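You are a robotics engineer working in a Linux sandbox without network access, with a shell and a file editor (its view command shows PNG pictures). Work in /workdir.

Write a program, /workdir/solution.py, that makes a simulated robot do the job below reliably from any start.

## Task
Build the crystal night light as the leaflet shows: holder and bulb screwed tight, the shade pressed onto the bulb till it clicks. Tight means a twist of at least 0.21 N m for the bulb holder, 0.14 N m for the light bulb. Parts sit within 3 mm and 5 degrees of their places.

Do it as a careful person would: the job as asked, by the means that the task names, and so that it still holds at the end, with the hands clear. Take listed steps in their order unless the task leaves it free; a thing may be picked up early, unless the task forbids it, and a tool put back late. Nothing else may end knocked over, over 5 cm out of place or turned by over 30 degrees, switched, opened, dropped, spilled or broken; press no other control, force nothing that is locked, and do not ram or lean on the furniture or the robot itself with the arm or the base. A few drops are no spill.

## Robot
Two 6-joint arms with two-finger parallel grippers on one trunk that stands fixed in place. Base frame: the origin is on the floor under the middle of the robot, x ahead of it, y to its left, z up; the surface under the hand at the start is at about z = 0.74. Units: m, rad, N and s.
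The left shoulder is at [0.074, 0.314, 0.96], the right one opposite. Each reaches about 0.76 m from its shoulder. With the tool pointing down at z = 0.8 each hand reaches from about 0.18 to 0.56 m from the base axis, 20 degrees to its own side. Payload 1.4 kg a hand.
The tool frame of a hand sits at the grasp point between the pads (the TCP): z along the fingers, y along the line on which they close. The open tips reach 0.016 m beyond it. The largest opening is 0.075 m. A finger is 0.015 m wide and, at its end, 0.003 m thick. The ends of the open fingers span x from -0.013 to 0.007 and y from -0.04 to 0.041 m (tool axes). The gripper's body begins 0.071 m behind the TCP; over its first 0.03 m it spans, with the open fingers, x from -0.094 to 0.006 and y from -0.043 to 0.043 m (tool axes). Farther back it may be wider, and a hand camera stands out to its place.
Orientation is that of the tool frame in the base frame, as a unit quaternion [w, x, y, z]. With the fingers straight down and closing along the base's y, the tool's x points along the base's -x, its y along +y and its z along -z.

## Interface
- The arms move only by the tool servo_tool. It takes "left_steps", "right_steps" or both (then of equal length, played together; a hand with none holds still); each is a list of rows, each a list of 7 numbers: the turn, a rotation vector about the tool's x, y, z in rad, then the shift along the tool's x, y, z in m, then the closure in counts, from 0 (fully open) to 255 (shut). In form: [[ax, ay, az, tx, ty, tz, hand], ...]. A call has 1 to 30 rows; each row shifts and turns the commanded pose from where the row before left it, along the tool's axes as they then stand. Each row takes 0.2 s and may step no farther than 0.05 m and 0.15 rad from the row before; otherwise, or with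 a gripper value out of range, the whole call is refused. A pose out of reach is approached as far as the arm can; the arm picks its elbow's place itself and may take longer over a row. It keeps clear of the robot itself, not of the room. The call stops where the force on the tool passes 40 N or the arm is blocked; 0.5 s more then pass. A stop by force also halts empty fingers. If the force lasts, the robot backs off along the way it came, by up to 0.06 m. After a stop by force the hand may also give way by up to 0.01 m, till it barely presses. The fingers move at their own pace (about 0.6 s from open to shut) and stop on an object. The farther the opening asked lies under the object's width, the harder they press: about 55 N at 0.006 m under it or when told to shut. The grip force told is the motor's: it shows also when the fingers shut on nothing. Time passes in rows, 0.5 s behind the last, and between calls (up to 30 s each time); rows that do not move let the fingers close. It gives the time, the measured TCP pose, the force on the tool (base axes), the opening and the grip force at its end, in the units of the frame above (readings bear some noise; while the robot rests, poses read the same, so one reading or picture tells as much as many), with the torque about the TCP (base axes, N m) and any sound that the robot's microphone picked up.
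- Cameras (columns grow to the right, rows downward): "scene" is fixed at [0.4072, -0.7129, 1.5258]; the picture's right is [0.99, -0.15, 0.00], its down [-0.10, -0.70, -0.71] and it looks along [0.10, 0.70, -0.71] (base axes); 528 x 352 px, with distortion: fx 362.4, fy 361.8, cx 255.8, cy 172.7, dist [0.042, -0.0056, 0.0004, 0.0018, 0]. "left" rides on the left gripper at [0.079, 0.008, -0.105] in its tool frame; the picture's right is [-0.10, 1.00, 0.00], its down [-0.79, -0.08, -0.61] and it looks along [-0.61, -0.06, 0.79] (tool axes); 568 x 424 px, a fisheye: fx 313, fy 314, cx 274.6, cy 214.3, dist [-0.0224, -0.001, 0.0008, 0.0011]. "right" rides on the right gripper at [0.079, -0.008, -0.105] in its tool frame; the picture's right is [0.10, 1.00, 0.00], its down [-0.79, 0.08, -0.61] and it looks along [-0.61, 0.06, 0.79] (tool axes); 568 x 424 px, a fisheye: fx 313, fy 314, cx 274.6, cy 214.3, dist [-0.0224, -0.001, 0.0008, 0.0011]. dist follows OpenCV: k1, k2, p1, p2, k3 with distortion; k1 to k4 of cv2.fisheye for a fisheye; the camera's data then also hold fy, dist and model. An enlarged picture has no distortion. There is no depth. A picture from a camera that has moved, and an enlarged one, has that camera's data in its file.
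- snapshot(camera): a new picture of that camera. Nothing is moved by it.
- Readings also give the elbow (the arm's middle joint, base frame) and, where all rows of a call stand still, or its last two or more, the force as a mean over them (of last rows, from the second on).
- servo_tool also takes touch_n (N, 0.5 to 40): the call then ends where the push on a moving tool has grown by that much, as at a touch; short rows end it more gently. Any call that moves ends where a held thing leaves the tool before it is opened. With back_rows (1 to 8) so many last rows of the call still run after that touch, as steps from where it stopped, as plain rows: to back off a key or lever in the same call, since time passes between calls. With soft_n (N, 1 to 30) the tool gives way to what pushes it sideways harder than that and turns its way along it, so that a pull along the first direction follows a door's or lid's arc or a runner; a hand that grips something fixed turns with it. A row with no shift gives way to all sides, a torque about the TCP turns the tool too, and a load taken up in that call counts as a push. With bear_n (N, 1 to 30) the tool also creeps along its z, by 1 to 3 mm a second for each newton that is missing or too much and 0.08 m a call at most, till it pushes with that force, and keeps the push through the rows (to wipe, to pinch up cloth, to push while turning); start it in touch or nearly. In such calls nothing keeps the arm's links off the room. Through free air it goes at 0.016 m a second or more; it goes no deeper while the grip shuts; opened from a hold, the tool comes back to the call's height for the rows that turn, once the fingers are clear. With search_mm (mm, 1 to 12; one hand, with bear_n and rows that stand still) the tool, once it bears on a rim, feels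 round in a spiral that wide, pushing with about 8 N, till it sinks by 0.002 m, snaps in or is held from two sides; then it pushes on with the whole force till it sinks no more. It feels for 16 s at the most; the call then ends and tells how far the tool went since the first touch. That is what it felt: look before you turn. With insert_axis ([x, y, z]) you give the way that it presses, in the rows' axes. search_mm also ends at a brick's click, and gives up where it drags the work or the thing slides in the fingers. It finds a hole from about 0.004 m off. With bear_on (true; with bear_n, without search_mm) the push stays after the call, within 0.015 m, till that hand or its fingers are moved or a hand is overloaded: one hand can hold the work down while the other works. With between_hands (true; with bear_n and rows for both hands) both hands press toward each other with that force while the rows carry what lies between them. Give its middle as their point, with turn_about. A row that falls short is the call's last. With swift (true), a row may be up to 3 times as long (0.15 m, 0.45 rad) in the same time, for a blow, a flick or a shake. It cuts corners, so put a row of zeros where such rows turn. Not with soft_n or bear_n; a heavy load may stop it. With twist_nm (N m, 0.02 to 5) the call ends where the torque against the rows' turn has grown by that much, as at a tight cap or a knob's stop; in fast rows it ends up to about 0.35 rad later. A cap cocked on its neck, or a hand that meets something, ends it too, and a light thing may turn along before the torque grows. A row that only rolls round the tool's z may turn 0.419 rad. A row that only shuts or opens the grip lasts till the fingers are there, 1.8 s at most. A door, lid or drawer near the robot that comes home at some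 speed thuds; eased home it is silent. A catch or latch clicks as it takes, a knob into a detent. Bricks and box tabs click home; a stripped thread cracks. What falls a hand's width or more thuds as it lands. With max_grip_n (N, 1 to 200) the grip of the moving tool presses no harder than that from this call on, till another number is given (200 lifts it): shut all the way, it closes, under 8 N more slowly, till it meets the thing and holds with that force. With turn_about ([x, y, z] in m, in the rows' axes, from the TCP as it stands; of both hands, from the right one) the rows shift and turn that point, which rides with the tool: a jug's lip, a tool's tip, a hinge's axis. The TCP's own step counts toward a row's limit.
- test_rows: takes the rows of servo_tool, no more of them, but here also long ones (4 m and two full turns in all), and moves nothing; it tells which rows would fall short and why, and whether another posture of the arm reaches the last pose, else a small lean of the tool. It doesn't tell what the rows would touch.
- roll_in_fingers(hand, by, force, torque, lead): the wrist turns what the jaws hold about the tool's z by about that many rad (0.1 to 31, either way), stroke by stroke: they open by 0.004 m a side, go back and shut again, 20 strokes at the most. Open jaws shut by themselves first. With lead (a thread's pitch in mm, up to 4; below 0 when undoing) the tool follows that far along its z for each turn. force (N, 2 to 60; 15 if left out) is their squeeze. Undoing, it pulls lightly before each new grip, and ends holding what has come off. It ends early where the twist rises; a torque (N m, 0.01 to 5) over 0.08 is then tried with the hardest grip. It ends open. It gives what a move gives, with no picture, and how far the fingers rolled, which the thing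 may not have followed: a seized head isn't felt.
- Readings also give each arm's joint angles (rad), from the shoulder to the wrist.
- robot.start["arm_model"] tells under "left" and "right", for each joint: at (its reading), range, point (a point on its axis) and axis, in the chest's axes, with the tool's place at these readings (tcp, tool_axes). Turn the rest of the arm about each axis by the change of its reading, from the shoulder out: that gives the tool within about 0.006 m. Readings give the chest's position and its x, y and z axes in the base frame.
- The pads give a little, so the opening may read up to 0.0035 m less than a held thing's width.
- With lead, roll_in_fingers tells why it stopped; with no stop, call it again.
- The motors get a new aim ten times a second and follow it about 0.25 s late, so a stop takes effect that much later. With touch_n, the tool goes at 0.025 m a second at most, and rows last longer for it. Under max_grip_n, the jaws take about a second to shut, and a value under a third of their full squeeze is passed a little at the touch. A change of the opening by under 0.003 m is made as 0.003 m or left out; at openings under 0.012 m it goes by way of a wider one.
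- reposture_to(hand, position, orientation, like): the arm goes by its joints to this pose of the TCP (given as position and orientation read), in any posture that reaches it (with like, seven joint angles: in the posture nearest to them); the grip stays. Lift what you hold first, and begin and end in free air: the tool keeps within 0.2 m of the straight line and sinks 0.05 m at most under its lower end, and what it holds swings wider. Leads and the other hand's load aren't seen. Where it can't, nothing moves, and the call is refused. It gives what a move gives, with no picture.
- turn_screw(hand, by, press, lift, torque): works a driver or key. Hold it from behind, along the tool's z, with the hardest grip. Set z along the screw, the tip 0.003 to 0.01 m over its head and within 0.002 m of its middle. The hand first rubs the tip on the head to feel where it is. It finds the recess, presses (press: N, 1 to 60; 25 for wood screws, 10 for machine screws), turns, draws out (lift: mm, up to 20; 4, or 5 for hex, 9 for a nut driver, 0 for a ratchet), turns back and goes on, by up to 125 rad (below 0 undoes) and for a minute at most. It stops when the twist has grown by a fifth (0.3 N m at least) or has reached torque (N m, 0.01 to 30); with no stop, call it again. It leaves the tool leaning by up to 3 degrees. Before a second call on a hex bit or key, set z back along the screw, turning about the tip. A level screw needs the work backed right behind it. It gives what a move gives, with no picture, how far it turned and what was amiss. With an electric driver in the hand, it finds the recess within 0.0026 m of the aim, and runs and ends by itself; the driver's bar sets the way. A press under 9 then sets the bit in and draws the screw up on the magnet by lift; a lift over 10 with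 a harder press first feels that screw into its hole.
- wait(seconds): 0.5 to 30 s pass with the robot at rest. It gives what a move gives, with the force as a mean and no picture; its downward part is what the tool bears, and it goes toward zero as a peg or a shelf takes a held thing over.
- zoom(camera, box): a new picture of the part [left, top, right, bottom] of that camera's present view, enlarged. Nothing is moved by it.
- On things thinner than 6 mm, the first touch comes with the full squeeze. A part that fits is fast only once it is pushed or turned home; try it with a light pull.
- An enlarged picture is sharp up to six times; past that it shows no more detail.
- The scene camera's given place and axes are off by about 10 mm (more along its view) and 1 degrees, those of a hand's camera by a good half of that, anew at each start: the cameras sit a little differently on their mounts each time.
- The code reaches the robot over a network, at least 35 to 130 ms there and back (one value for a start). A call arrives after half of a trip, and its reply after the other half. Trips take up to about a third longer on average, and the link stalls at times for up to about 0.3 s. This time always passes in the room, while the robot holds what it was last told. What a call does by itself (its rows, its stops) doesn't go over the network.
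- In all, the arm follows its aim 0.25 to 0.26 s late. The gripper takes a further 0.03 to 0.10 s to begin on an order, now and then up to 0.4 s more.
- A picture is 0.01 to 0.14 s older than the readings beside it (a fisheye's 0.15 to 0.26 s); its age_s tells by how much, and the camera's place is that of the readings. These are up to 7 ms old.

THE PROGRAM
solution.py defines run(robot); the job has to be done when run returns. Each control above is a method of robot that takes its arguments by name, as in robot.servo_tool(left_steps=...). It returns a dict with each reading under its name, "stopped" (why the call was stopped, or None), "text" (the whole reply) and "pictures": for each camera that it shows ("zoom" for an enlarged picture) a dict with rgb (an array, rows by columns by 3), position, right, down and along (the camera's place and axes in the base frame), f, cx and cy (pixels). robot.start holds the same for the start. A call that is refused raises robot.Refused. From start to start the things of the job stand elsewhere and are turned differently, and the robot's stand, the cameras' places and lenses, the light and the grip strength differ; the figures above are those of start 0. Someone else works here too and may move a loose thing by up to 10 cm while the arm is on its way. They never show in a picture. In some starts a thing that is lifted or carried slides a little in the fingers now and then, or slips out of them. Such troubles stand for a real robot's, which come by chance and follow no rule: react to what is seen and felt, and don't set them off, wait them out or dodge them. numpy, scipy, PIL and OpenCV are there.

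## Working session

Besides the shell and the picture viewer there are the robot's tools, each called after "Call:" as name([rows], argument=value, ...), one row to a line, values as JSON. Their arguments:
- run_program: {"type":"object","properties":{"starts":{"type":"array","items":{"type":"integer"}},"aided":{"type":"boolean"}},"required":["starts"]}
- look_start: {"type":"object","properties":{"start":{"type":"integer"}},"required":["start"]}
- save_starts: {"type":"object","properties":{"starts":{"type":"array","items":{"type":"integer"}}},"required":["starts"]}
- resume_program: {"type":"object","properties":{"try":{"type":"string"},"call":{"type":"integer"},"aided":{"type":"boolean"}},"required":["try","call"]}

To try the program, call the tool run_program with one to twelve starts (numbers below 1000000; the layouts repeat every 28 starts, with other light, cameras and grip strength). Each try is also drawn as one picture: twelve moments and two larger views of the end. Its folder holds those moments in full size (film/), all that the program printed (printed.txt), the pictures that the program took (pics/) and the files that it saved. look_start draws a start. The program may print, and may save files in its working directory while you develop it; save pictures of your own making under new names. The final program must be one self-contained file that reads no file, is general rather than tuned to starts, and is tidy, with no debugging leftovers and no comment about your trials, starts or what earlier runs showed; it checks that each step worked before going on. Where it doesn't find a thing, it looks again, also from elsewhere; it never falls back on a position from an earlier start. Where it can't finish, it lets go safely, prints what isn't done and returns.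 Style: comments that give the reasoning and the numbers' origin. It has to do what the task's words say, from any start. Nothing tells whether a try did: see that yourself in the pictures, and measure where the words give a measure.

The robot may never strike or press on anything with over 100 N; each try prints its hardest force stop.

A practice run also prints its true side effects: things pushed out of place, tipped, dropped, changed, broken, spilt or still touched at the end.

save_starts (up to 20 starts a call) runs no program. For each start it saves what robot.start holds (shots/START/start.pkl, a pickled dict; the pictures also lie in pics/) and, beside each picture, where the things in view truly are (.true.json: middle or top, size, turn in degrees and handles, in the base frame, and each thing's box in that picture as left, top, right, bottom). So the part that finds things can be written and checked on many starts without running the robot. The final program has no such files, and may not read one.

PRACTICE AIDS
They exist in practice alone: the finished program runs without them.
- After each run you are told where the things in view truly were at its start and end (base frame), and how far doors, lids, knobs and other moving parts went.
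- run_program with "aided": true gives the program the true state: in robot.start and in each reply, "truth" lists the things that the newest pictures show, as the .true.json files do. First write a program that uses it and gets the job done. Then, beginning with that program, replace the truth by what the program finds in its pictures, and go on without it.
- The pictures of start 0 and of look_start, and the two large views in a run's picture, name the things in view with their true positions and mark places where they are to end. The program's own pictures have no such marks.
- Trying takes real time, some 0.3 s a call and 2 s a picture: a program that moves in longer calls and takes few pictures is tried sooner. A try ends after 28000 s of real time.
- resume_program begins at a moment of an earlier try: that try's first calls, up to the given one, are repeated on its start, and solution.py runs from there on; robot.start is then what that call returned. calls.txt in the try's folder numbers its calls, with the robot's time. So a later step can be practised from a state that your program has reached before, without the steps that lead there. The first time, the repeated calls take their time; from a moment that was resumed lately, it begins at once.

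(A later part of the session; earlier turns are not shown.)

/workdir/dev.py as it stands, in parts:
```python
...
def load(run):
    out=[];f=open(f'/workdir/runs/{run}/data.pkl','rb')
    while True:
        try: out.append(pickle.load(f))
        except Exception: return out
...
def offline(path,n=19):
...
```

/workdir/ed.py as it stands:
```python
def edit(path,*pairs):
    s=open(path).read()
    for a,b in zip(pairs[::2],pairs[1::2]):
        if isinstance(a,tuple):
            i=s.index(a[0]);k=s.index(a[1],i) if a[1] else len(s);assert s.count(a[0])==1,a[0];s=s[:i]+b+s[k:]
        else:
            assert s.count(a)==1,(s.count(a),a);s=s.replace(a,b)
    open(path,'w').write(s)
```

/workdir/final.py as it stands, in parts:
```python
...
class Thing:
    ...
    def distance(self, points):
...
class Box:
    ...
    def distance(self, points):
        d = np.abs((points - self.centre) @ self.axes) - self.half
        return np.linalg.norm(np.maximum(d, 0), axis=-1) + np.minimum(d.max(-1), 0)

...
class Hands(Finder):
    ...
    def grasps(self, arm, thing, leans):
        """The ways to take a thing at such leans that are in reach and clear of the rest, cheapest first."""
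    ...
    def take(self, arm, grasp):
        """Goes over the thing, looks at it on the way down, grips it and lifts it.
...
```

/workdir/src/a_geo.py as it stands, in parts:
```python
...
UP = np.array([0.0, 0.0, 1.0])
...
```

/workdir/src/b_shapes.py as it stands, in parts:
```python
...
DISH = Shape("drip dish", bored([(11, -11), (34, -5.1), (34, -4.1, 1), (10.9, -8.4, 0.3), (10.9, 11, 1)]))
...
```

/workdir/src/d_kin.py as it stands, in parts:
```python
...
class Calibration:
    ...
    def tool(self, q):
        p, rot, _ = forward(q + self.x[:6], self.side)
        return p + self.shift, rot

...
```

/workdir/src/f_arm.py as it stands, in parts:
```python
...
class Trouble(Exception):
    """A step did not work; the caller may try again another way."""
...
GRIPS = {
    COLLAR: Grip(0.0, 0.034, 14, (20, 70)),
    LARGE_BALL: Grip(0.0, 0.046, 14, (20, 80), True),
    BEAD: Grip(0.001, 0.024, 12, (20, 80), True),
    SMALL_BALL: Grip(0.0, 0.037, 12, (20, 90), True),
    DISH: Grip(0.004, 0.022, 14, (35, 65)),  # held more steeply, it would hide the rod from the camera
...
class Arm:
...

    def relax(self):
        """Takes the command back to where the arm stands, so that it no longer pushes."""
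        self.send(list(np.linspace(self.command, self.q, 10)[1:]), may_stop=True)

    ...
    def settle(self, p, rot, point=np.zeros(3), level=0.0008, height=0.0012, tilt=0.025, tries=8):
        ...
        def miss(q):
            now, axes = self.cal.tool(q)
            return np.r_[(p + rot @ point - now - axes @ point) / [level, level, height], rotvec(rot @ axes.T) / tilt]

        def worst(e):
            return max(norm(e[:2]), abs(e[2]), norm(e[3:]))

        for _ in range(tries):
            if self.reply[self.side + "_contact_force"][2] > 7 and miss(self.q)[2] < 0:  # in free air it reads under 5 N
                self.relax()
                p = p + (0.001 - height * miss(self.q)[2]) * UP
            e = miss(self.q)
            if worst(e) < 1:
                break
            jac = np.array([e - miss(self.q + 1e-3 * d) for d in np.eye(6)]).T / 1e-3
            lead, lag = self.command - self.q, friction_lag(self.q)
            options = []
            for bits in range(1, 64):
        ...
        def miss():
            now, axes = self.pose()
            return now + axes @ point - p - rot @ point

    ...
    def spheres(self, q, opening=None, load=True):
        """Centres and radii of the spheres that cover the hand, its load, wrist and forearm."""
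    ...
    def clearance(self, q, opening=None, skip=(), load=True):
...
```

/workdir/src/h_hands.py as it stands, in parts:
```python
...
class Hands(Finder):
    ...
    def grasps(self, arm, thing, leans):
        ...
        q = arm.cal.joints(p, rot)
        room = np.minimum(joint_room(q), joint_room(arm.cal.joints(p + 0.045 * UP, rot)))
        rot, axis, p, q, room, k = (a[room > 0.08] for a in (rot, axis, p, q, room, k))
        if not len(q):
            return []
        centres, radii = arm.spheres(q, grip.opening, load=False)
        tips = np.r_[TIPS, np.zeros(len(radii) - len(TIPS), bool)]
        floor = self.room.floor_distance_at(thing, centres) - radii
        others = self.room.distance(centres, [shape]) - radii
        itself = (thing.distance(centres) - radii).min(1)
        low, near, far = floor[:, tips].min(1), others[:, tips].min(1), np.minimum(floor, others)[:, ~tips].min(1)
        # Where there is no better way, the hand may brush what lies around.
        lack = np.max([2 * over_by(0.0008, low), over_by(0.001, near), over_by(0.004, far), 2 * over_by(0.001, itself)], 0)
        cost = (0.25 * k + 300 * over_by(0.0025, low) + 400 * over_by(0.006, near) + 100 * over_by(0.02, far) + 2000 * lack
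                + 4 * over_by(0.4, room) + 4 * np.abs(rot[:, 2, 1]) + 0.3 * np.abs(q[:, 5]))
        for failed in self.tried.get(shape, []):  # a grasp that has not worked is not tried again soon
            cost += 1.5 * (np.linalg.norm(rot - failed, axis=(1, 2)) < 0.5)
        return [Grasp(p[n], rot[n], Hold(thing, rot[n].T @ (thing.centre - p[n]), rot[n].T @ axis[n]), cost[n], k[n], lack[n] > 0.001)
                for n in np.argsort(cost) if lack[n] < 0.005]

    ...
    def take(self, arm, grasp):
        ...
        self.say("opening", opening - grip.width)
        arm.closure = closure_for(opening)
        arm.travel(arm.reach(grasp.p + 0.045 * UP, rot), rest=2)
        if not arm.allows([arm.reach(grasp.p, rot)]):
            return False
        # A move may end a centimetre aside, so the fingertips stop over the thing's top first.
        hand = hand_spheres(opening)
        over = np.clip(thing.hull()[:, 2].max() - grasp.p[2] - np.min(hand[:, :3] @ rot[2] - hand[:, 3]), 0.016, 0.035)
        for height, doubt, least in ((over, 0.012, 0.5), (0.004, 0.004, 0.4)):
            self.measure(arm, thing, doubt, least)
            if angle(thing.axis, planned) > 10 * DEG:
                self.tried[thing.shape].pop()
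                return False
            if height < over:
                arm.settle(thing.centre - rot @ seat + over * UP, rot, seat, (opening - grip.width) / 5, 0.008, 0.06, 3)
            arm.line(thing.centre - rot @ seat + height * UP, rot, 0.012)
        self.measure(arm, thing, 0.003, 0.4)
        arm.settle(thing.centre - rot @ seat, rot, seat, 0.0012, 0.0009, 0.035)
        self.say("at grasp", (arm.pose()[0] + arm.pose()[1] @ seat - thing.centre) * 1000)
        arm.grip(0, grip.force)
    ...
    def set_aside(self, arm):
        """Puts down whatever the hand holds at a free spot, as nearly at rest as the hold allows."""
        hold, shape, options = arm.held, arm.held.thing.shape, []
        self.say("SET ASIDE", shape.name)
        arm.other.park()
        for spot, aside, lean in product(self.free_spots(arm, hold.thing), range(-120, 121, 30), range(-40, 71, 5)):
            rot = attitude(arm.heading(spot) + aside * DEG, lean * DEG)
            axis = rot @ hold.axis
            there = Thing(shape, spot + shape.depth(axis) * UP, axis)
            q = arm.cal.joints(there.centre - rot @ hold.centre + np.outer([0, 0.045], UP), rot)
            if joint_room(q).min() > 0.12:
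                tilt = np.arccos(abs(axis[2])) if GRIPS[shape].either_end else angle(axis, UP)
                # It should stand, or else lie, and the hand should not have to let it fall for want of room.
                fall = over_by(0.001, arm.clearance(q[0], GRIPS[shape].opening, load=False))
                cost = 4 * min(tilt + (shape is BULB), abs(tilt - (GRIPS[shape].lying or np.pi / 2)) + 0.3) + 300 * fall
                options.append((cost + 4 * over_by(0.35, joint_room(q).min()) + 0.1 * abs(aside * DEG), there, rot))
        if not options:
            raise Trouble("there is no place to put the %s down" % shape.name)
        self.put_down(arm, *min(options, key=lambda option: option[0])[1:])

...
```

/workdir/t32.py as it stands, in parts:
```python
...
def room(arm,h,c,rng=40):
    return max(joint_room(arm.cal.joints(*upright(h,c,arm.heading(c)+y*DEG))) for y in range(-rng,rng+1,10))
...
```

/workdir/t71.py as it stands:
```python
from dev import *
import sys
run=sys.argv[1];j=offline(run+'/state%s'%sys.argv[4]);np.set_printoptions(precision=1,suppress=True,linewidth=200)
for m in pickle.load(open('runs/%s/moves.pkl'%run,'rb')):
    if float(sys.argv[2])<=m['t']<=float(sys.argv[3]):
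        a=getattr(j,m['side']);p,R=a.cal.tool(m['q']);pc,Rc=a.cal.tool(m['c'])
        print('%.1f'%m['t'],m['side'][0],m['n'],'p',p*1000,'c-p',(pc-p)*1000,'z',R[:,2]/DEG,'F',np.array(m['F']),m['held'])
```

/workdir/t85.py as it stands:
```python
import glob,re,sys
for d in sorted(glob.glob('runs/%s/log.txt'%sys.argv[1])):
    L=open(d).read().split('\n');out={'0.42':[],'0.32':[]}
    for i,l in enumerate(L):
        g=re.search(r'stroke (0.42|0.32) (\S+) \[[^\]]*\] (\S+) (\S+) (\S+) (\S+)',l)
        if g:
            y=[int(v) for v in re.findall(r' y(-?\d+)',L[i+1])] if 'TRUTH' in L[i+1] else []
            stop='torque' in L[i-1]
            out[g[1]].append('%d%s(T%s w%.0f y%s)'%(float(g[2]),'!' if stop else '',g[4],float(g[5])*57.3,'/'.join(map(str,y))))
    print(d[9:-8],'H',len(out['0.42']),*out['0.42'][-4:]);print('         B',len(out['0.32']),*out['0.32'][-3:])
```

```bash
cd /workdir; cp -r src old/src_ctx14b; grep -E "TROUBLE|HEARD|UNEXP|SET ASIDE" runs/053_*/log.txt | grep -v "HEARD snap" | cut -c10-170; grep -c "HEARD snap" runs/053_*/log.txt | tr '\n' ' '; echo; grep -h opening runs/053_*/log.txt | awk '{print $3}' | sort | uniq -c; python3 t85.py '053_*' | cut -c1-200 | head -40
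```

```text
start207/log.txt:262 TROUBLE the small crystal ball is not where it was
start212/log.txt:828 TROUBLE the light bulb is not squarely between the fingers
start212/log.txt:869 TROUBLE the light bulb has not gone onto its thread
start212/log.txt:874 SET ASIDE light bulb
start213/log.txt:588 TROUBLE the dish is not squarely between the fingers
start214/log.txt:330 TROUBLE the drip dish is not where it was
start214/log.txt:369 TROUBLE the drip dish is not where it was
start215/log.txt:227 TROUBLE the brass bead is not where it was
start224/log.txt:164 TROUBLE the large crystal ball is not where it was
runs/053_start200/log.txt:1 runs/053_start203/log.txt:1 runs/053_start204/log.txt:1 runs/053_start206/log.txt:1 runs/053_start207/log.txt:1 runs/053_start209/log.txt:1 runs/053_start210/log.txt:1 runs/053_start212/log.txt:1 runs/053_start213/log.txt:1 runs/053_start214/log.txt:1 runs/053_start215/log.txt:1 runs/053_start224/log.txt:1 
      9 0.014
      5 0.02
      6 0.026
      9 0.029
     95 0.032
start200 H 9 50(T0.12 w-1 y73/-60) 49(T0.3 w-2 y71/-110) 6!(T-0.02 w0 y71/-116) 8!(T-0.08 w0 y67/-126)
         B 5 49(T0.26 w-2 y68/134) 9!(T-0.05 w0 y67/125) 3!(T-0.12 w0 y64/120)
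start203 H 9 50(T0.1 w-1 y-44/-66) 49(T0.36 w-3 y-44/-115) 11!(T-0.2 w0 y-44/-127) 0!(T0 w0 y-44/-130)
         B 7 44!(T-0.04 w0 y-45/171) 1!(T-0.1 w0 y-45/169) 0!(T-0.06 w0 y-45/166)
start204 H 13 49(T0.45 w-3 y-134/-133) 49!(T0.06 w0 y-134/-133) 3!(T-0.13 w0 y-134/-137) 1!(T-0.12 w0 y-134/-140)
         B 4 49(T0.21 w-2 y-134/-157) 5!(T-0.09 w0 y-134/-163) 2!(T-0.05 w0 y-134/-168)
start206 H 10 50(T0.23 w-2 y-31/-135) 40!(T-0.14 w0 y-32/-175) 1!(T-0.01 w0 y-32/-178) 3!(T-0.03 w0 y-33/177)
         B 7 34!(T-0.02 w0 y-34/155) 0!(T-0.12 w0 y-34/153) 0!(T-0.16 w0 y-34/151)
start207 H 9 50(T0.16 w-2 y-160/-70) 49(T0.35 w-2 y-160/-119) 15!(T0 w0 y-160/-134) 1!(T-0.09 w0 y-160/-136)
         B 7 40!(T-0.13 w0 y-161/159) 0!(T-0.12 w0 y-161/157) 1!(T-0.07 w0 y-161/155)
start209 H 17 49(T0.21 w-2 y-6/-99) 33!(T0.02 w0 y-6/-133) 2!(T0.02 w0 y-6/-137) 2!(T-0.03 w0 y-7/-140)
         B 5 48(T0.09 w-4 y-7/-158) 10!(T-0.17 w0 y-7/-172) 0!(T-0.02 w0 y-8/-175)
start210 H 4 50(T0.15 w-1 y-103/-84) 49(T0.3 w-2 y-103/-133) 11!(T-0.08 w0 y-103/-145) 1!(T-0.06 w0 y-103/-148)
         B 7 22!(T-0.13 w0 y-103/171) 1!(T-0.06 w0 y-103/167) 3!(T0.03 w0 y-103/163)
start212 H 3 25!(T-0.15 w0 y58/-125) 4!(T0.01 w0 y54/-131) 1!(T-0.07 w0 y54/-134)
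         B 6 27!(T-0.19 w0 y53/-125) 0!(T-0.28 w0 y51/-128) -1!(T-0.05 w0 y51/-130)
start213 H 10 49(T0.29 w-2 y-8/-133) 48(T0.41 w-3 y-10/179) 13!(T-0.12 w0 y-9/166) 0!(T-0.01 w0 y-10/164)
         B 4 49(T0.25 w-2 y-9/172) 7!(T0.02 w0 y-9/164) 3!(T0.02 w0 y-9/161)
start214 H 4 50(T0.13 w-1 y-168/-66) 49(T0.32 w-3 y-168/-116) 18!(T-0.01 w0 y-168/-134) 2!(T-0.02 w0 y-169/-138)
         B 4 49(T0.27 w-2 y-169/-31) 11!(T-0.11 w0 y-169/-43) 0!(T-0.04 w0 y-170/-45)
start215 H 9 50(T0.14 w-2 y38/-75) 49(T0.29 w-2 y37/-125) 15!(T-0.12 w0 y37/-141) 0!(T-0.08 w0 y37/-143)
         B 7 44!(T0.03 w0 y38/-179) 2!(T-0.14 w0 y38/177) 1!(T-0.12 w0 y37/175)
start224 H 2 11!(T-0.17 w0 y-30/-145) 1!(T-0.05 w0 y-30/-148)
         B 7 48(T0.36 w-3 y-30/146) 2!(T-0.1 w0 y-30/143) 0!(T-0.12 w0 y-30/141)
```

```bash
cd /workdir && awk '/STEP 8/,/STEP 9/' runs/053_start212/log.txt | cut -c1-170 | head -52; grep -B7 -A8 "TROUBLE the dish" runs/053_start213/log.txt | cut -c1-170; grep -B5 -A1 "TROUBLE the drip" runs/053_start214/log.txt | cut -c1-170
```

```text
776 ##### STEP 8 call 533 cpu 101
786 #163 t bulb 0.89/1.00 inspect [-2.8 -3.3  0.5] 72.11 6.177
786   margin 0.7122 [0.89, 0.18] 72.11
786 === grasp light bulb right  0.89 (65, np.int64(0)) 8.401
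786    TRUTH t bulb [232 -78 756] t73 y-68;
786 opening 0.032
789 #164 t bulb 0.85/1.00 measure [-2.7 -2.6 -0.7] 0.5199
791 #165 t bulb 0.83/1.00 measure [ 0.2 -0.5 -1.7] 0.5778
803 #166 t bulb 0.84/1.00 measure [-1.3 -1.6 -4.8] 0.8255
823 at grasp [ 1.7  0.5 67.3]
828 gripped 0 6
828 TROUBLE the light bulb is not squarely between the fingers
836 #168 t bulb 0.88/1.00 inspect [-2.7 -8.1  8.1] 76.74 2.949
836   margin 0.7254 [0.88, 0.15] 76.74
836 === grasp light bulb right  2.79 (75, np.int64(0)) 2.129
836    TRUTH t bulb [232 -78 756] t73 y-68;
836 opening 0.026
839 #169 t bulb 0.85/1.00 measure [-2.  -1.3  0.3] 1.43
841 #170 t bulb 0.84/1.00 measure [ 0.9  1.6 -0.7] 3.346
843 #171 t bulb 0.73/1.00 measure [-0.5 -0.8  0.3] 5.432
  STOP ["right hand out of reach, approached as far as the arm can:row 2 (row 2: the arm would meet the robot's body; short by 0.004 m and 0.017 rad)"]
844 at grasp [-1.9 -1.   1.3]
847 gripped 0.0408 12.2
849 #172 t bulb 0.75/1.00 hold [ 0.8 -0.4 -1.5] 2.35 [10.3 -0.4  7.4] 77.62 0.6389
849 set_on 77.62 75.66 5.662
857 #173 t bulb 0.76/1.00 hold [ 0.2 -0.  -0.4] 1.306 [10.5 -0.4  7. ] 78.92 0.7511
857 #174 holder 0.73/0.75 measure [-2.9 -3.4  0.3] 0.2909
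860 #175 t bulb 0.74/1.00 hold [ 0. -0. -0.] 0.365 [10.5 -0.5  7. ] 79.28 0.7905
860 #176 holder 0.82/0.74 measure [-0.3 -0.3  0.2] 0.7372
867   on [2.1 5.8 6.8]
867    TRUTH t foot [377 -30 838] t0 y55; t bulb [379 -23 996] t3 y-49;
869 TROUBLE the light bulb has not gone onto its thread
874 SET ASIDE light bulb
881 #177 t bulb 0.76/1.00 hold [-0.2  0.2 -0. ] 0.7428 [10.3 -0.3  6.9] 78.91 0.1487
893 #179 t bulb 0.86/1.00 inspect [-1.8  0.8 -0.3] 70.65 3.88
893   margin 0.7191 [0.86, 0.14] 70.65
893 === grasp light bulb right  0.1719 (60, np.int64(0)) 10.73
893    TRUTH t bulb [ 393 -458  756] t73 y-126;
893 opening 0.032
896 #180 t bulb 0.86/1.00 measure [-1.9 -0.8  1.2] 1.954
898 #181 t bulb 0.84/1.00 measure [-0.2 -0.2 -0.3] 0.3178
900 #182 t bulb 0.77/1.00 measure [ 0.6 -0.5 -1. ] 0.698
910 at grasp [-1.  -0.5  0.5]
913 gripped 0.0408 12.1
915 #183 t bulb 0.83/0.95 hold [ 1.3  0.2 -2. ] 1.596 [12.5  0.2  9. ] 63.82 -1.534
915 set_on 63.82 75.56 5.56
922 #184 t bulb 0.84/0.95 hold [-0. -0. -0.] 0.1492 [12.5  0.1  9. ] 63.7 -1.619
922 #185 holder 0.82/0.78 measure [ 1.6  1.7 -0.6] 1.781
927 #186 t bulb 0.84/0.95 hold [ 0.  -0.  -0.1] 0.2571 [12.5  0.1  8.9] 63.95 -1.577
927 #187 holder 0.76/0.81 measure [-0.6 -0.4 -0.7] 1.591
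935   on [0.3 2.1 3. ]
935    TRUTH t foot [377 -30 838] t0 y55; t bulb [378 -28 989] t5 y-50;
566    TRUTH t foot [396 -54 838] t0 y-7; holder [396 -54 947] t0 y171;
566 #145 holder 0.71/1.00 on lamp [ 1.6 -2.7  5.3]
575 #146 p dish 0.77/0.73 measure [ 2.3 -0.3 -4.4] 0.6329
578 #147 p dish 0.82/0.71 measure [-0.8  0.6 -0.3] 0.7826
586 steady [-1.2  0.9 -4.8] -30.15
588 steadied 0.0622
588    TRUTH t foot [396 -54 838] t0 y-7; p dish [396 -54 875] t3 y-105;
588 TROUBLE the dish is not squarely between the fingers
594 #148 p dish 0.79/0.72 measure [ 1.9 -0.7  1. ] 0.5381
597 #149 p dish 0.84/0.71 measure [-0.9  0.7 -0.8] 0.7517
602 steady [ 0.6 -0.8 -0.9] -30.09
603 steadied 0.0666
603    TRUTH t foot [396 -54 838] t0 y-7; p dish [396 -54 874] t0 y-101;
608 #150 holder 0.73/1.00 measure [ 0.7  3.1 -1.5] 1.222
609 screw 25 65 -65
611 #151 sleeve 0.83/0.76 measure [-1.2 -0.3 -0.9] 1.398
323 #95 p dish 0.75/1.00 measure [ 1.6  0.7 -1.1] 0.1333
325 #96 p dish 0.73/0.96 measure [-0.3 -0.4 -0.9] 0.07989
326 at grasp [ 0.4 -0.2  0.2]
328 gripped 0.021 15.2
  STOP stopped in row 5 (left hand): the held thing left the tool; the commanded pose is now the measured one
330 TROUBLE the drip dish is not where it was
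336 LOCATE drip dish
--
352 #103 p dish 0.74/1.00 measure [ 2.   0.5 -1.1] 0.2676
353 #104 p dish 0.73/0.97 measure [ 0.7  0.1 -0.9] 0.06735
363 at grasp [ 0.8 -0.7  0.1]
367 gripped 0.021 14.4
  STOP stopped in row 5 (left hand): the held thing left the tool; the commanded pose is now the measured one
369 TROUBLE the drip dish is not where it was
374 LOCATE drip dish
```

```bash
cd /workdir && python3 t71.py 053_start212 786 830 1 2>&1 | cut -c1-150; python3 t71.py 053_start212 856 868 1 2>&1 | cut -c1-150;  python3 t71.py 053_start214 353 368 1 2>&1 | cut -c1-150
```

```text
789.0 r 4 p [241.4 -61.1 825. ] c-p [  5.1 -10.9 -16.7] z [ -2.7  -6.5 -56.9] F [-5.5 -0.6  9.5] False
791.0 r 3 p [244.  -60.8 819.4] c-p [ -2.9 -20.6 -27.4] z [ -1.2  -5.8 -57. ] F [-9.2  3.8 19.9] False
793.9 r 9 p [244.8 -60.8 821.2] c-p [-0.9 -0.1 -1.8] z [ -1.   -5.8 -57. ] F [-4.8  1.   7.9] False
795.3 r 3 p [241.5 -61.  822.5] c-p [ -4.8 -15.3  -3.9] z [ -2.2  -5.6 -57. ] F [-4.7  2.1  6.9] False
796.8 r 3 p [242.6 -64.  824.9] c-p [ -8.2 -23.4  -6.2] z [ -3.2  -5.8 -56.9] F [-5.6  3.8  7.8] False
799.5 r 9 p [243.5 -63.3 825.4] c-p [-0.9 -0.7 -0.4] z [ -3.   -5.7 -56.9] F [-1.7  1.9  5.2] False
800.9 r 3 p [243.  -64.  825.6] c-p [ -5.1 -12.8  -3. ] z [ -3.1  -5.9 -56.9] F [-1.9  1.1  4.3] False
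803.0 r 6 p [248.4 -67.8 809.4] c-p [-10.8 -13.  -50.2] z [  1.4  -8.4 -56.7] F [-15.4   0.3  32. ] False
805.9 r 9 p [251.  -65.9 815.8] c-p [-2.6 -2.  -6.4] z [  2.4  -8.2 -56.7] F [-3.9  1.6  9.9] False
807.5 r 4 p [245.3 -66.1 820.5] c-p [-11.8 -14.2  -8.1] z [ -1.1  -6.9 -56.9] F [-4.7  2.2 11.7] False
810.3 r 9 p [246.8 -65.1 821.9] c-p [-1.5 -0.9 -1.4] z [ -0.8  -6.8 -56.9] F [-3.   0.8  6.8] False
811.8 r 3 p [244.7 -65.6 822.5] c-p [ -9.8 -12.9  -3.6] z [ -1.9  -6.6 -56.9] F [-2.7  1.3  6.5] False
813.3 r 3 p [244.1 -65.3 824.3] c-p [-15.7 -21.4  -4.6] z [ -3.   -6.  -56.9] F [-2.6  3.   7.4] False
815.9 r 9 p [245.7 -64.2 825. ] c-p [-1.6 -1.1 -0.7] z [ -2.7  -5.9 -56.9] F [-1.5  1.1  4.5] False
817.4 r 3 p [244.9 -65.1 825.4] c-p [-11.3 -13.6  -0.6] z [ -2.9  -6.1 -56.9] F [0.3 3.5 6.5] False
818.6 r 2 p [244.5 -65.6 825.5] c-p [-17.6 -22.3   0.1] z [ -2.8  -6.  -56.9] F [0.7 4.8 6. ] False
820.1 r 3 p [231.4 -89.1 823.7] c-p [-10.1  -9.    0.9] z [ -6.7 -11.  -55.8] F [-0.1 -0.4  0.7] False
821.5 r 3 p [240.4 -77.4 820. ] c-p [-4.2  5.8  8. ] z [ -4.1  -7.9 -56.6] F [ 1.8  1.4 -1. ] False
822.8 r 2 p [239.9 -74.  825.9] c-p [-7.3  3.8  8.5] z [ -3.3  -6.9 -56.8] F [ 0.4  1.6 -0.9] False
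828.3 r 0 p [238.7 -73.6 825.7] c-p [-6.1  3.4  8.6] z [ -3.3  -7.  -56.8] F [1.  0.9 0. ] False
829.6 r 2 p [243.6 -67.1 893.6] c-p [-8.7  0.1 14.5] z [ -2.1  -5.3 -57. ] F [-0.9 -1.4 -0.2] False
856.6 r 2 p [ 377.8  -31.9 1022.1] c-p [ 3.  -2.7 -2.6] z [ 13.6  54.2 -12.8] F [ 0.5 -0.1  0.2] True
858.7 r 1 p [ 375.3  -34.  1017. ] c-p [-1.  -3.6  9.3] z [ 13.7  54.4 -11.5] F [1.4 1.1 0.9] True
860.3 r 4 p [ 372.7  -35.1 1021.6] c-p [-1.3 -3.7  7.3] z [14.1 54.6 -9.9] F [1.9 1.3 0.3] True
862.6 r 2 p [ 372.9  -34.9 1018.7] c-p [ 1.2 -2.8 -6.3] z [14.1 54.7 -9.8] F [ 0.8 -0.5  0.1] True
864.5 r 5 p [ 374.9  -33.3 1009.3] c-p [  1.1  -1.6 -12.1] z [ 13.6  54.7 -10.3] F [-1.5 -2.1  2.3] True
865.9 r 3 p [ 375.2  -31.4 1008.3] c-p [  1.4  -3.1 -18.7] z [13.  54.9 -9.8] F [-2.7 -1.7  4.5] True
867.4 r 3 p [ 375.9  -29.5 1007.7] c-p [  1.2  -4.7 -24.9] z [12.4 55.1 -9.6] F [-2.3 -1.9  4.6] True
353.4 l 2 p [263.4 247.7 777.4] c-p [-1.8 -0.4 -2.4] z [ 15.3 -31.5 -45.4] F [ 0.9 -0.4  0.7] False
354.9 l 3 p [263.4 248.  772.1] c-p [ 0.7 -0.6 -1.8] z [ 15.  -31.5 -45.4] F [-1.5  0.8  6.3] False
356.1 l 2 p [268.2 247.9 773.3] c-p [-1.3 -0.5 -2.3] z [ 15.9 -31.7 -45. ] F [ 1.  -0.6  1.2] False
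357.4 l 2 p [267.8 248.  773. ] c-p [-3.4 -1.3 -3.1] z [ 16.  -31.7 -45. ] F [ 0.2 -0.5  1.4] False
358.6 l 2 p [267.7 247.7 772.8] c-p [-12.1  -3.4  -5. ] z [ 15.9 -31.8 -44.9] F [-0.3  0.6  1.6] False
359.8 l 2 p [267.6 247.5 772.8] c-p [-13.5  -3.1  -5.4] z [ 15.8 -31.9 -44.9] F [-0.1  0.6  1.3] False
360.9 l 2 p [267.6 247.6 772.8] c-p [-15.1  -3.2  -5.7] z [ 15.8 -31.9 -44.9] F [-0.1  0.   2.5] False
362.1 l 2 p [267.7 247.6 772.9] c-p [-16.7  -3.2  -6. ] z [ 15.8 -31.9 -44.9] F [0.4 0.2 1.4] False
363.3 l 2 p [266.9 247.1 772.8] c-p [-17.6  -2.7  -6.3] z [ 15.5 -32.1 -44.9] F [-0.1 -0.7  3.4] False
366.6 l 0 p [258.4 245.9 769.8] c-p [-9.1 -1.5 -3.2] z [ 13.8 -32.4 -45.2] F [-0.1  0.5  2.6] False
```

```bash
cd /workdir && sed -n 1,200p dev.py | grep -n -A14 "def offline"; cat > t87.py <<'E'
from dev import *
import pickle
j=offline('053_start212/state8');a=j.right
M=[m for m in pickle.load(open('runs/053_start212/moves.pkl','rb')) if 788<m['t']<804]
for m in M[:2]+M[-1:]:
    c,r=a.spheres(m['q'],.074,False)
    print(m['t'],np.round(a.cal.tool(m['q'])[1][:,0],2),[(s.name[-6:],round(float((t.distance(c)-r).min())*1000),int((t.distance(c)-r).argmin())) for s,t in j.room.things.items() if (t.distance(c)-r).min()<.03],[round(float((w.distance(c)-r).min())*1000) for w in j.room.walls])
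E
python3 t87.py
```

```text
36:def offline(path,n=19):
37-    j=Job(FakeRobot(n));robot=j.robot
38-    class U(pickle.Unpickler):
39-        def persistent_load(u,k): return robot if k=='robot' else SH.get(k)
40-        def find_class(u,m,k): return globals()[k] if k in globals() and 'numpy' not in m else super().find_class(m,k)
41-    j.__dict__.update(U(open('/workdir/runs/'+path+'.pkl','rb')).load())
42-    j.say=lambda *w:print(*w)
43-    return j
789.0 [-0.84 -0.54  0.1 ] [('holder', 28, 54), ('p dish', 5, 31), ('sleeve', 25, 32), ('l ball', 26, 31)] [38, 112, 246, 126, 253, 526]
791.0 [-0.84 -0.53  0.07] [('holder', 28, 54), ('p dish', 4, 31), ('sleeve', 24, 32), ('l ball', 24, 31)] [39, 111, 248, 125, 250, 529]
803.0 [-0.86 -0.51  0.05] [('t bulb', 25, 1), ('holder', 28, 54), ('p dish', 6, 31), ('sleeve', 24, 32), ('l ball', 24, 31)] [42, 110, 249, 124, 247, 529]
```

```bash
cd /workdir && PYTHONPATH=. python3 - <<'E'
from ed import edit
edit('src/h_hands.py','''        others = self.room.distance(centres, [shape]) - radii
''','''        others = self.room.distance(centres, [shape]) - radii
        for overhang in self.room.walls[:1] + [self.room.things[DISH]] * (DISH in self.lamp):  # to be passed on the way down
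            others = np.min([others] + [overhang.distance(centres + h * UP) - radii for h in (0.02, 0.04, 0.055)], 0)
''')
edit('src/h_hands.py','''        for height, doubt, least in ((over, 0.012, 0.5), (0.004, 0.004, 0.4)):
''','''        for height, doubt, least in ((over, 0.012, 0.5), (0.004, 0.004, 0.4)):
            if arm.held_up():
                raise Trouble("something is in the way to the %s" % thing.shape.name)
''')
edit('src/h_hands.py','''arm.clearance(q[0], GRIPS[shape].opening, load=False))''','''arm.clearance(q, GRIPS[shape].opening, load=False).min())''')
edit('src/f_arm.py','''            if self.reply[self.side + "_contact_force"][2] > 7 and miss(self.q)[2] < 0:  # in free air it reads under 5 N
''','''            if self.held_up() and miss(self.q)[2] < 0:
''')
edit('src/f_arm.py','''    def relax(self):''','''    def held_up(self):
        """Whether the hand bears on something; in free air the upward force reads under 5 N."""
        return self.reply[self.side + "_contact_force"][2] > 7

    def relax(self):''')
E
python3 - <<'E'
import pickle,glob,numpy as np
F=[]
for f in glob.glob('/workdir/runs/05[23]_*/moves.pkl'):
    for m in pickle.load(open(f,'rb')):
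        if m['rest']==2 and not m['held'] and m['n']>3: F.append((m['F'][2],f[19:31],m['t']))
F.sort();print(len(F),F[-6:])
E
grep -n "recover\|clearance(arm.q)" src/l_job.py | head; cat src/k_shade.py
```

```text
1674 [(2.3, 'tart209/move', 291.4), (2.3, 'tart213/move', 514.4), (2.5, 'tart224/move', 913.7), (2.6, 'tart203/move', 449.2), (2.6, 'tart213/move', 370.9), (9.5, 'tart212/move', 789.0)]
5:    def recover(self, trouble):
11:            if arm.clearance(arm.q) < 0.015:
24:                    self.recover(last)
40:        self.recover(None)
# ----------------------------------------------------------------------------------------------
# The shade
# ----------------------------------------------------------------------------------------------
HARDEST_PRESS = 28  # N; much beyond it the fingers slide off the finial


def press_leads(q, side):
    """How far each joint's command has to lead it: to take up its friction, and for each newton downward."""
    each = jacobian(q, side).T @ [0, 0, -1, 0, 0, 0] / STIFFNESS
    return 0.8 * np.clip(each * STIFFNESS * 50, -1, 1) * friction_lag(q), each


def most_force(q, side):
    """How hard the arm can press down in that posture (N) before a joint lags so far that it counts as blocked."""
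    forces, (slack, each) = np.arange(1, HARDEST_PRESS + 1), press_leads(q, side)
    lead = slack + forces[:, None] * each
    return int(np.sum((np.abs(lead).max(1) < MOST_LEAD) & (joint_room(q + lead) > 0.015)))


class Shader(Screwer):
    def __init__(self, robot):
        super().__init__(robot)
        self.asides = [20, -20, 0, -40, -30]  # headings to watch from (degrees); each attempt begins with the next

    def way_to_press(self, arm, hold):
        """The cost of lifting the shade over the bulb and pressing it on in that hold, and the best heading."""
        place, best = np.r_[self.room.things[FOOT].centre[:2], TABLE + HEIGHTS[SHADE]], (np.inf, 0)
        for aside in np.arange(-50, 51, 10) * DEG:
            p, rot = upright(hold, place, arm.heading(place) + aside)
            q = arm.cal.joints(np.array([p, p + 0.072 * UP]), rot)
            if joint_room(q).min() > 0.06 and lean_of(hold.axis) < 80 * DEG:
                cost = (HARDEST_PRESS - most_force(q[0], arm.side)) / 5 + 3 * over_by(0.15, joint_room(q).min()) + 0.3 * abs(aside)
                best = min(best, (cost, arm.heading(place) + aside))
        return best

    def best_press(self):
        """The cost, heading, arm and hold on the finial with which the shade can be pressed hardest."""
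        options = []
        for arm, lean in product((self.right, self.left), range(35, 60, 3)):
            hold = hold_at(self.room.things[SHADE], lean * DEG, GRIPS[SHADE].place, SEATS[1])
            options.append((*self.way_to_press(arm, hold), arm, hold))
        return min(options, key=lambda option: option[0])

    def stand_by(self, arm):
        """Takes a camera to where it sees the holder and the shade over it from the side: 0.29 m away, or
        nearer where the arm can't fold up so far."""
        place = np.r_[self.room.things[FOOT].centre[:2], 1.02]
        arm.closure = closure_for(WIDEST)
        for away, aside in product((0.17, 0.14, 0.12), self.asides):
            yaw = arm.heading(place) + aside * DEG * MIRROR[arm.side][1]
            if self.visit(arm, place - away * leaning(np.pi / 2, yaw), attitude(yaw, 78 * DEG)):
                return self.find_candle(arm, 0.022)
        raise Trouble("the lamp can't be seen from the side")

    def find_candle(self, arm, doubt):
        """The holder's place and the lamp's axis, from the outline of sleeve, holder and bulb together."""
        holder = self.room.things[HOLDER]
        view = self.close_up(arm, CANDLE, holder.centre + 0.01 * UP, doubt)
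        fit = self.match(view, CANDLE, holder.centre, [UP], doubt, 0.03)
        fit = refine(view, fit, 0.002, 0.1, 0.0006)  # the camera's own tilt is unsure by a degree or two
        self.show(view, [fit], "candle", (fit.centre - holder.centre) * 1000, fit.axis[:2] / DEG)
        if fit.score < 0.45:
            raise Lost(FOOT)
        holder.centre = fit.centre
        self.shift_lamp(fit.centre)
        return fit

    def shade_offset(self, arm, candle, offset, axis, doubt):
        """How far the shade is from its place on the candle, and its axis, given a guess at both."""
        place = candle.centre + (HEIGHTS[SHADE] - HEIGHTS[HOLDER]) * candle.axis
        # Distances come from the outlines' sizes, and the shade's reads 1.4 % farther than the candle's.
        bias = 0.014 * flat(place - arm.cal.camera(arm.q)[0])
        view = arm.zoom(place + offset, SHADE.size + doubt)
        fit = self.match(view, SHADE, place + offset + bias, [axis], doubt)
        upend = swing(candle.axis, UP)
        offset, axis = upend @ (fit.centre - place - bias), upend @ fit.axis
        self.show(view, [fit], "shade", offset * 1000, axis[:2] / DEG)
        self.truth(SHADE, BULB)
        if fit.score < 0.45:
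            raise Trouble("the shade is not seen over the lamp")
        return offset, axis

    def clicked(self):
        return any(word in self.right.heard for word in ("snap", "click"))

    def press(self, arm):
        """Presses straight down with the gripped shade, harder and harder, till it clicks."""
        arm.grip(0, 60)
        (p0, rot0), jac = arm.pose(), jacobian(arm.q, arm.side)
        rot0 = swing(rot0 @ arm.held.axis, UP) @ rot0
        (slack, each), most = press_leads(arm.q, arm.side), most_force(arm.q, arm.side)
        base = arm.q + slack
        for force in [2, 4] + list(np.linspace(4, most, 2 + most // 3)[1:]):
            p, rot = arm.pose()
            # Under 20 N or so the fingers slide down the finial, till they land on the shade after 9 mm.
            if self.clicked() or norm(flat(p - p0)) > 0.005 or p0[2] - p[2] > 0.014:
                break
            # The springs aren't known exactly, so whatever the hand strays is taken off the next command.
            base = base + 0.7 * np.linalg.solve(jac, np.r_[flat(p0 - p), rotvec(rot0 @ rot.T)])
            going = arm.send(list(np.linspace(arm.command, base + force * each, 4)[1:]), rest=2, may_stop=True)
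            self.say("  press", force, going, (arm.pose()[0] - p0) * 1000, rotvec(rot0 @ arm.pose()[1].T) / DEG, arm.reply[arm.side + "_contact_force"], self.right.heard)
            if not going:
                break
        self.truth(SHADE, BULB)
        arm.relax()

    def lower_shade(self, arm):
        """Lowers the shade in that hand onto the bulb, guided by the other hand's camera, and presses it on."""
        hold, watcher = arm.held, arm.other
        place = self.stand_by(watcher).centre + (HEIGHTS[SHADE] - HEIGHTS[HOLDER]) * UP
        cost, yaw = self.way_to_press(arm, hold)
        if not np.isfinite(cost):
            raise Trouble("the shade sits badly in the fingers")

        def over(height):
            return upright(hold, place + height * UP, yaw)

        def look(doubt):
            """Corrects the place that this arm aims at by what the other sees."""
            nonlocal place
            self.check_hold(arm)
            p, rot = arm.pose()
            centre = p + rot @ hold.centre
            place = centre - self.shade_offset(watcher, candle, centre - place, rot @ hold.axis, doubt)[0]

        arm.travel(arm.reach(*over(0.072)), rest=2)  # its rim clears the bulb from 0.056 m up
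        candle = self.find_candle(watcher, 0.008)  # once the shade hides the bulb, the outline tells too little
        self.right.heard, pressed = "", False
        try:
            for height, doubt in ((0.066, 0.02), (0.034, 0.006), (0.014, 0.004)):
                arm.line(*over(height), 0.012)
                arm.settle(*over(height), hold.centre, 0.0012, 0.003, 0.015, 5)
                look(doubt)
            # The clip takes only within 2 mm of the bulb's axis.  It meets the bulb 1 to 2 mm over its place.
            arm.poise(*over(0), hold.centre, 0.009, 0.0007)
            look(0.004)
            for _ in range(3):
                arm.poise(*over(0), hold.centre, 0.009, 0.0007)
                miss = arm.sink(*over(-0.001), hold.centre)
                self.say("  sunk", miss * 1000)
                if norm(miss[:2]) < 0.0025:
                    self.truth(SHADE, BULB)
                    self.press(arm)
                    pressed = True
                    break
                arm.line(*over(0.009), 0.006)
        finally:
            # Without a click, it is lifted off again, or left on the bulb for an arm that presses much harder.
            best = self.best_press()
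            if arm.held and (self.clicked() or pressed and best[2] is watcher and best[0] < cost - 0.8):
                arm.unload().score = 0
                arm.grip(GRIPS[SHADE].opening + 0.006)
                arm.back_off(0.025 * UP, 0.012)
            elif arm.held:
                arm.grip(0, GRIPS[SHADE].force)
                arm.back_off((place[2] + 0.066 - (arm.pose()[0] + arm.pose()[1] @ hold.centre)[2]) * UP, 0.012)
                self.check_hold(arm, 0.012)
        if not arm.held and not self.seen_on_lamp(watcher, SHADE):
            raise Lost(SHADE)
        if not self.clicked():
            raise Trouble("the shade has not clicked")

    def retake_shade(self):
        """Lifts the shade that rests on the bulb off it, with the arm that presses hardest; gives that arm."""
        cost, yaw, arm, hold = self.best_press()
        self.say("retake", arm.side, cost, lean_of(hold.axis) / DEG)
        if not np.isfinite(cost):
            raise Trouble("no hand reaches the top of the shade")
        arm.other.park()
        try:
            arm.closure = closure_for(GRIPS[SHADE].opening)
            arm.travel(arm.reach(*upright(hold, hold.thing.centre + 0.045 * UP, yaw)), rest=2)
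            self.measure(arm, hold.thing, 0.025, 0.45)
            self.take(arm, Grasp(*upright(hold, hold.thing.centre, yaw), hold))
        finally:
            self.lamp.remove(SHADE)
            hold.thing.score = float(bool(arm.held))
        if not arm.held:
            raise Lost(SHADE)
        arm.back_off(0.026 * UP)
        return arm

    def fit_shade(self):
        """Puts the shade on the bulb and presses it till it clicks."""
        self.asides.append(self.asides.pop(0))
        if not self.knows(FOOT):
            self.locate(FOOT)
        arm = self.left if self.left.held else self.right
        if SHADE not in self.lamp and (self.knows(SHADE) or not self.seen_on_lamp(self.left, SHADE)):
            arm.other.park()
            self.fetch(arm, SHADE, lambda hold: self.way_to_press(arm, hold)[0])
            self.lower_shade(arm)
        elif not self.clicked():
            arm = self.retake_shade()
            self.lower_shade(arm)
        watcher = arm.other
        candle = self.stand_by(watcher)
        offset, axis = self.shade_offset(watcher, candle, np.zeros(3), UP, 0.012)
        aside = cross(UP, unit(flat(candle.centre - watcher.cal.camera(watcher.q)[0])))  # without the bulb, distances are unsure
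        if abs(offset @ aside) > 0.003 or abs(axis @ aside) > 5 * DEG:
            raise Trouble("the shade is not square on the bulb")
```

```bash
cd /workdir && PYTHONPATH=. python3 - <<'E'
from ed import edit
edit('src/l_job.py','''            if arm.clearance(arm.q) < 0.015:''','''            if arm.clearance(arm.q) < 0.015 or arm.held_up():''')
E
python3 fin.py; cat src/head.txt; grep -n -i -E "\b(run|runs|start|starts|trial|trials|earlier|layout|layouts|test|tests|debug|tried|practice|truth)\b" final.py | grep -E '#|"""' | cut -c1-170; awk 'length>130{print FILENAME": "FNR": "length}' final.py | wc -l; awk 'length>120' final.py | wc -l; tail -12 final.py
```

```text
unused in outline axis
unused in outline eye
undefined set() leftovers []
2625 lines; longest 143
"""Builds the crystal night light.

Each arm first surveys its half of the table with its own camera, which also calibrates the arm.
Every part is known by its outline, and is looked at again on the way to each grip, in the fingers
and at the lamp, so that only short, relative moves rest on the soft joints' readings.  The left hand
stacks collar, large ball, bead, small ball, dish and sleeve on the rod, and steadies the lamp while
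the right screws in holder and bulb.  Then one hand presses the shade on, watched by the other.
A step that fails is tried again, after a new search for whatever has moved or fallen.

Units are m, rad, N and s in the base frame.  The parts' sizes are measured on pictures of them.
"""
324:        """How well the edges at rows of points run along those ways, as a mean for each row."""
360:    """Slides the outline of each trial pose over the picture, up to radius (m) across the view."""
465:# Kinematics.  The figures are the left arm's model from robot.start["arm_model"], turned back to
1190:        """Notes that the lamp's axis runs through that point."""
1231:        # A coarse start may slip onto a neighbouring line, so the believed pose is tried as it is, too.
1740:        for failed in self.tried.get(shape, []):  # a grasp that has not worked is not tried again soon
2333:            # Quick strokes with a light grip run it down.  They can't stop short, so they end before it is home.
2583:        """Runs a step till it has worked; gives None, or what went wrong in the end."""
13
53
        for n, (_, *step) in enumerate(steps):
            trouble = self.attempt(*step)
            if trouble:
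                print("Stopped, because %s. Not done: %s." % (trouble, "; ".join(name for name, *_ in steps[n:])))
                break
        trouble = self.attempt(self.clear_hands)
        if trouble:
            print("The hands are not clear, because %s." % trouble)


def run(robot):
    Job(robot).build()
```

```bash
cd /workdir && awk 'length>125{print FNR": "$0}' final.py; grep -n "def outline" final.py
```

```text
295:         hidden = (t < 1) & (at[..., 2] < 0.017) & (out < np.interp(at[..., 2], [-0.05, -0.015, 0.016], [0.025, 0.0095, 0.0045]))
450:     along, aside = (a.reshape(-1, 1) for a in np.meshgrid(np.linspace(-0.6, 0.6, 9) * shape.radius, np.linspace(-0.009, 0.009, 19)))
714:         self.studs += [Box(board.centre + board.axes @ [x, y, (BOARD + height) / 2], [width / 2, width / 2, height / 2], board.axes)
902:         return "fall short" not in self.robot.test_rows(**{self.side + "_steps": self.rows([self.command, *chain(*path)])})["text"]
919:                 share = max(float(short[2]) / (norm(rows[n - 1][3:6]) + 0.001), float(short[3]) / (norm(rows[n - 1][:3]) + 0.01))
920:                 self.command = self.q + np.clip(commands[n] + min(share, 1) * (commands[n - 1] - commands[n]) - self.q, -lag, lag)
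1106:         between = [[]] + [[self.cal.joints(np.array([0.06, 0.3 * MIRROR[self.side][1], z]) + 0.33 * leaning(np.pi / 2, -b), attitude(-b, 0.7))]
1290:             return [self.match(view, shape, p + rot @ (hold.centre + place * hold.axis) - place * a, [a], wide, 0.04) for a in axes]
1315:     """How a part shows from above: its radius there and its middle's usual height (m); its colour against the table's, as the
1350:     r, g, b = cv2.split(np.log(cv2.remap(cv2.GaussianBlur(view.rgb, (0, 0), 0.8), u.astype(np.float32), None, cv2.INTER_LINEAR) + 4))
1363:     hidden = cv2.remap(cv2.dilate(mask, np.ones((3, 3))), view.project(GRID + height * UP).astype(np.float32), None, cv2.INTER_NEAREST)
1429:     lines = np.array([(y * side + z * slope, side) for y in np.linspace(-0.19, 0.19, 8) for z in (0.003, 0.094, 0.182, 0.268)]
1430:                      + [(y * side + z * slope, slope) for y in np.linspace(-0.206, 0.206, 5) for z in np.linspace(0.03, 0.25, 6)]
1431:                      + [((0.035 * np.cos(a) - 0.152) * side + (0.035 * np.sin(a) + 0.046) * slope, np.cos(a) * slope - np.sin(a) * side)
1456: FROM_ABOVE = [(10, 0), (5, -70), (5, 70), (25, 0), (25, -50), (25, 50), (40, 0), (45, -70), (45, 70), (45, -35), (45, 35), (55, 0)]
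1519:                 fit = self.confirm(arm, rough, 0.6 if moved else known.score + 0.03 if known else 0.48 if shape is FOOT else 0.56, doubt)
1742:         return [Grasp(p[n], rot[n], Hold(thing, rot[n].T @ (thing.centre - p[n]), rot[n].T @ axis[n]), cost[n], k[n], lack[n] > 0.001)
1994:             q = arm.cal.joints(np.r_[[p[0] - 0.05 * unit(flat(rot[:, 2])) + 0.02 * UP], p, [p[-1] - 0.04 * unit(flat(rot[:, 2]))]], rot)
2196:                 cost = (100 * over_by(0.025, arm.clearance(q, WIDEST, self.lamp).min()) + 3 * over_by(0.25, joint_room(q).min())
2402:                 cost = (HARDEST_PRESS - most_force(q[0], arm.side)) / 5 + 3 * over_by(0.15, joint_room(q).min()) + 0.3 * abs(aside)
2561:         aside = cross(UP, unit(flat(candle.centre - watcher.cal.camera(watcher.q)[0])))  # without the bulb, distances are unsure
133:    def outline(self, centre, axis, eye, step):
182:    def outline(self, centre, axis, eye, step):
```

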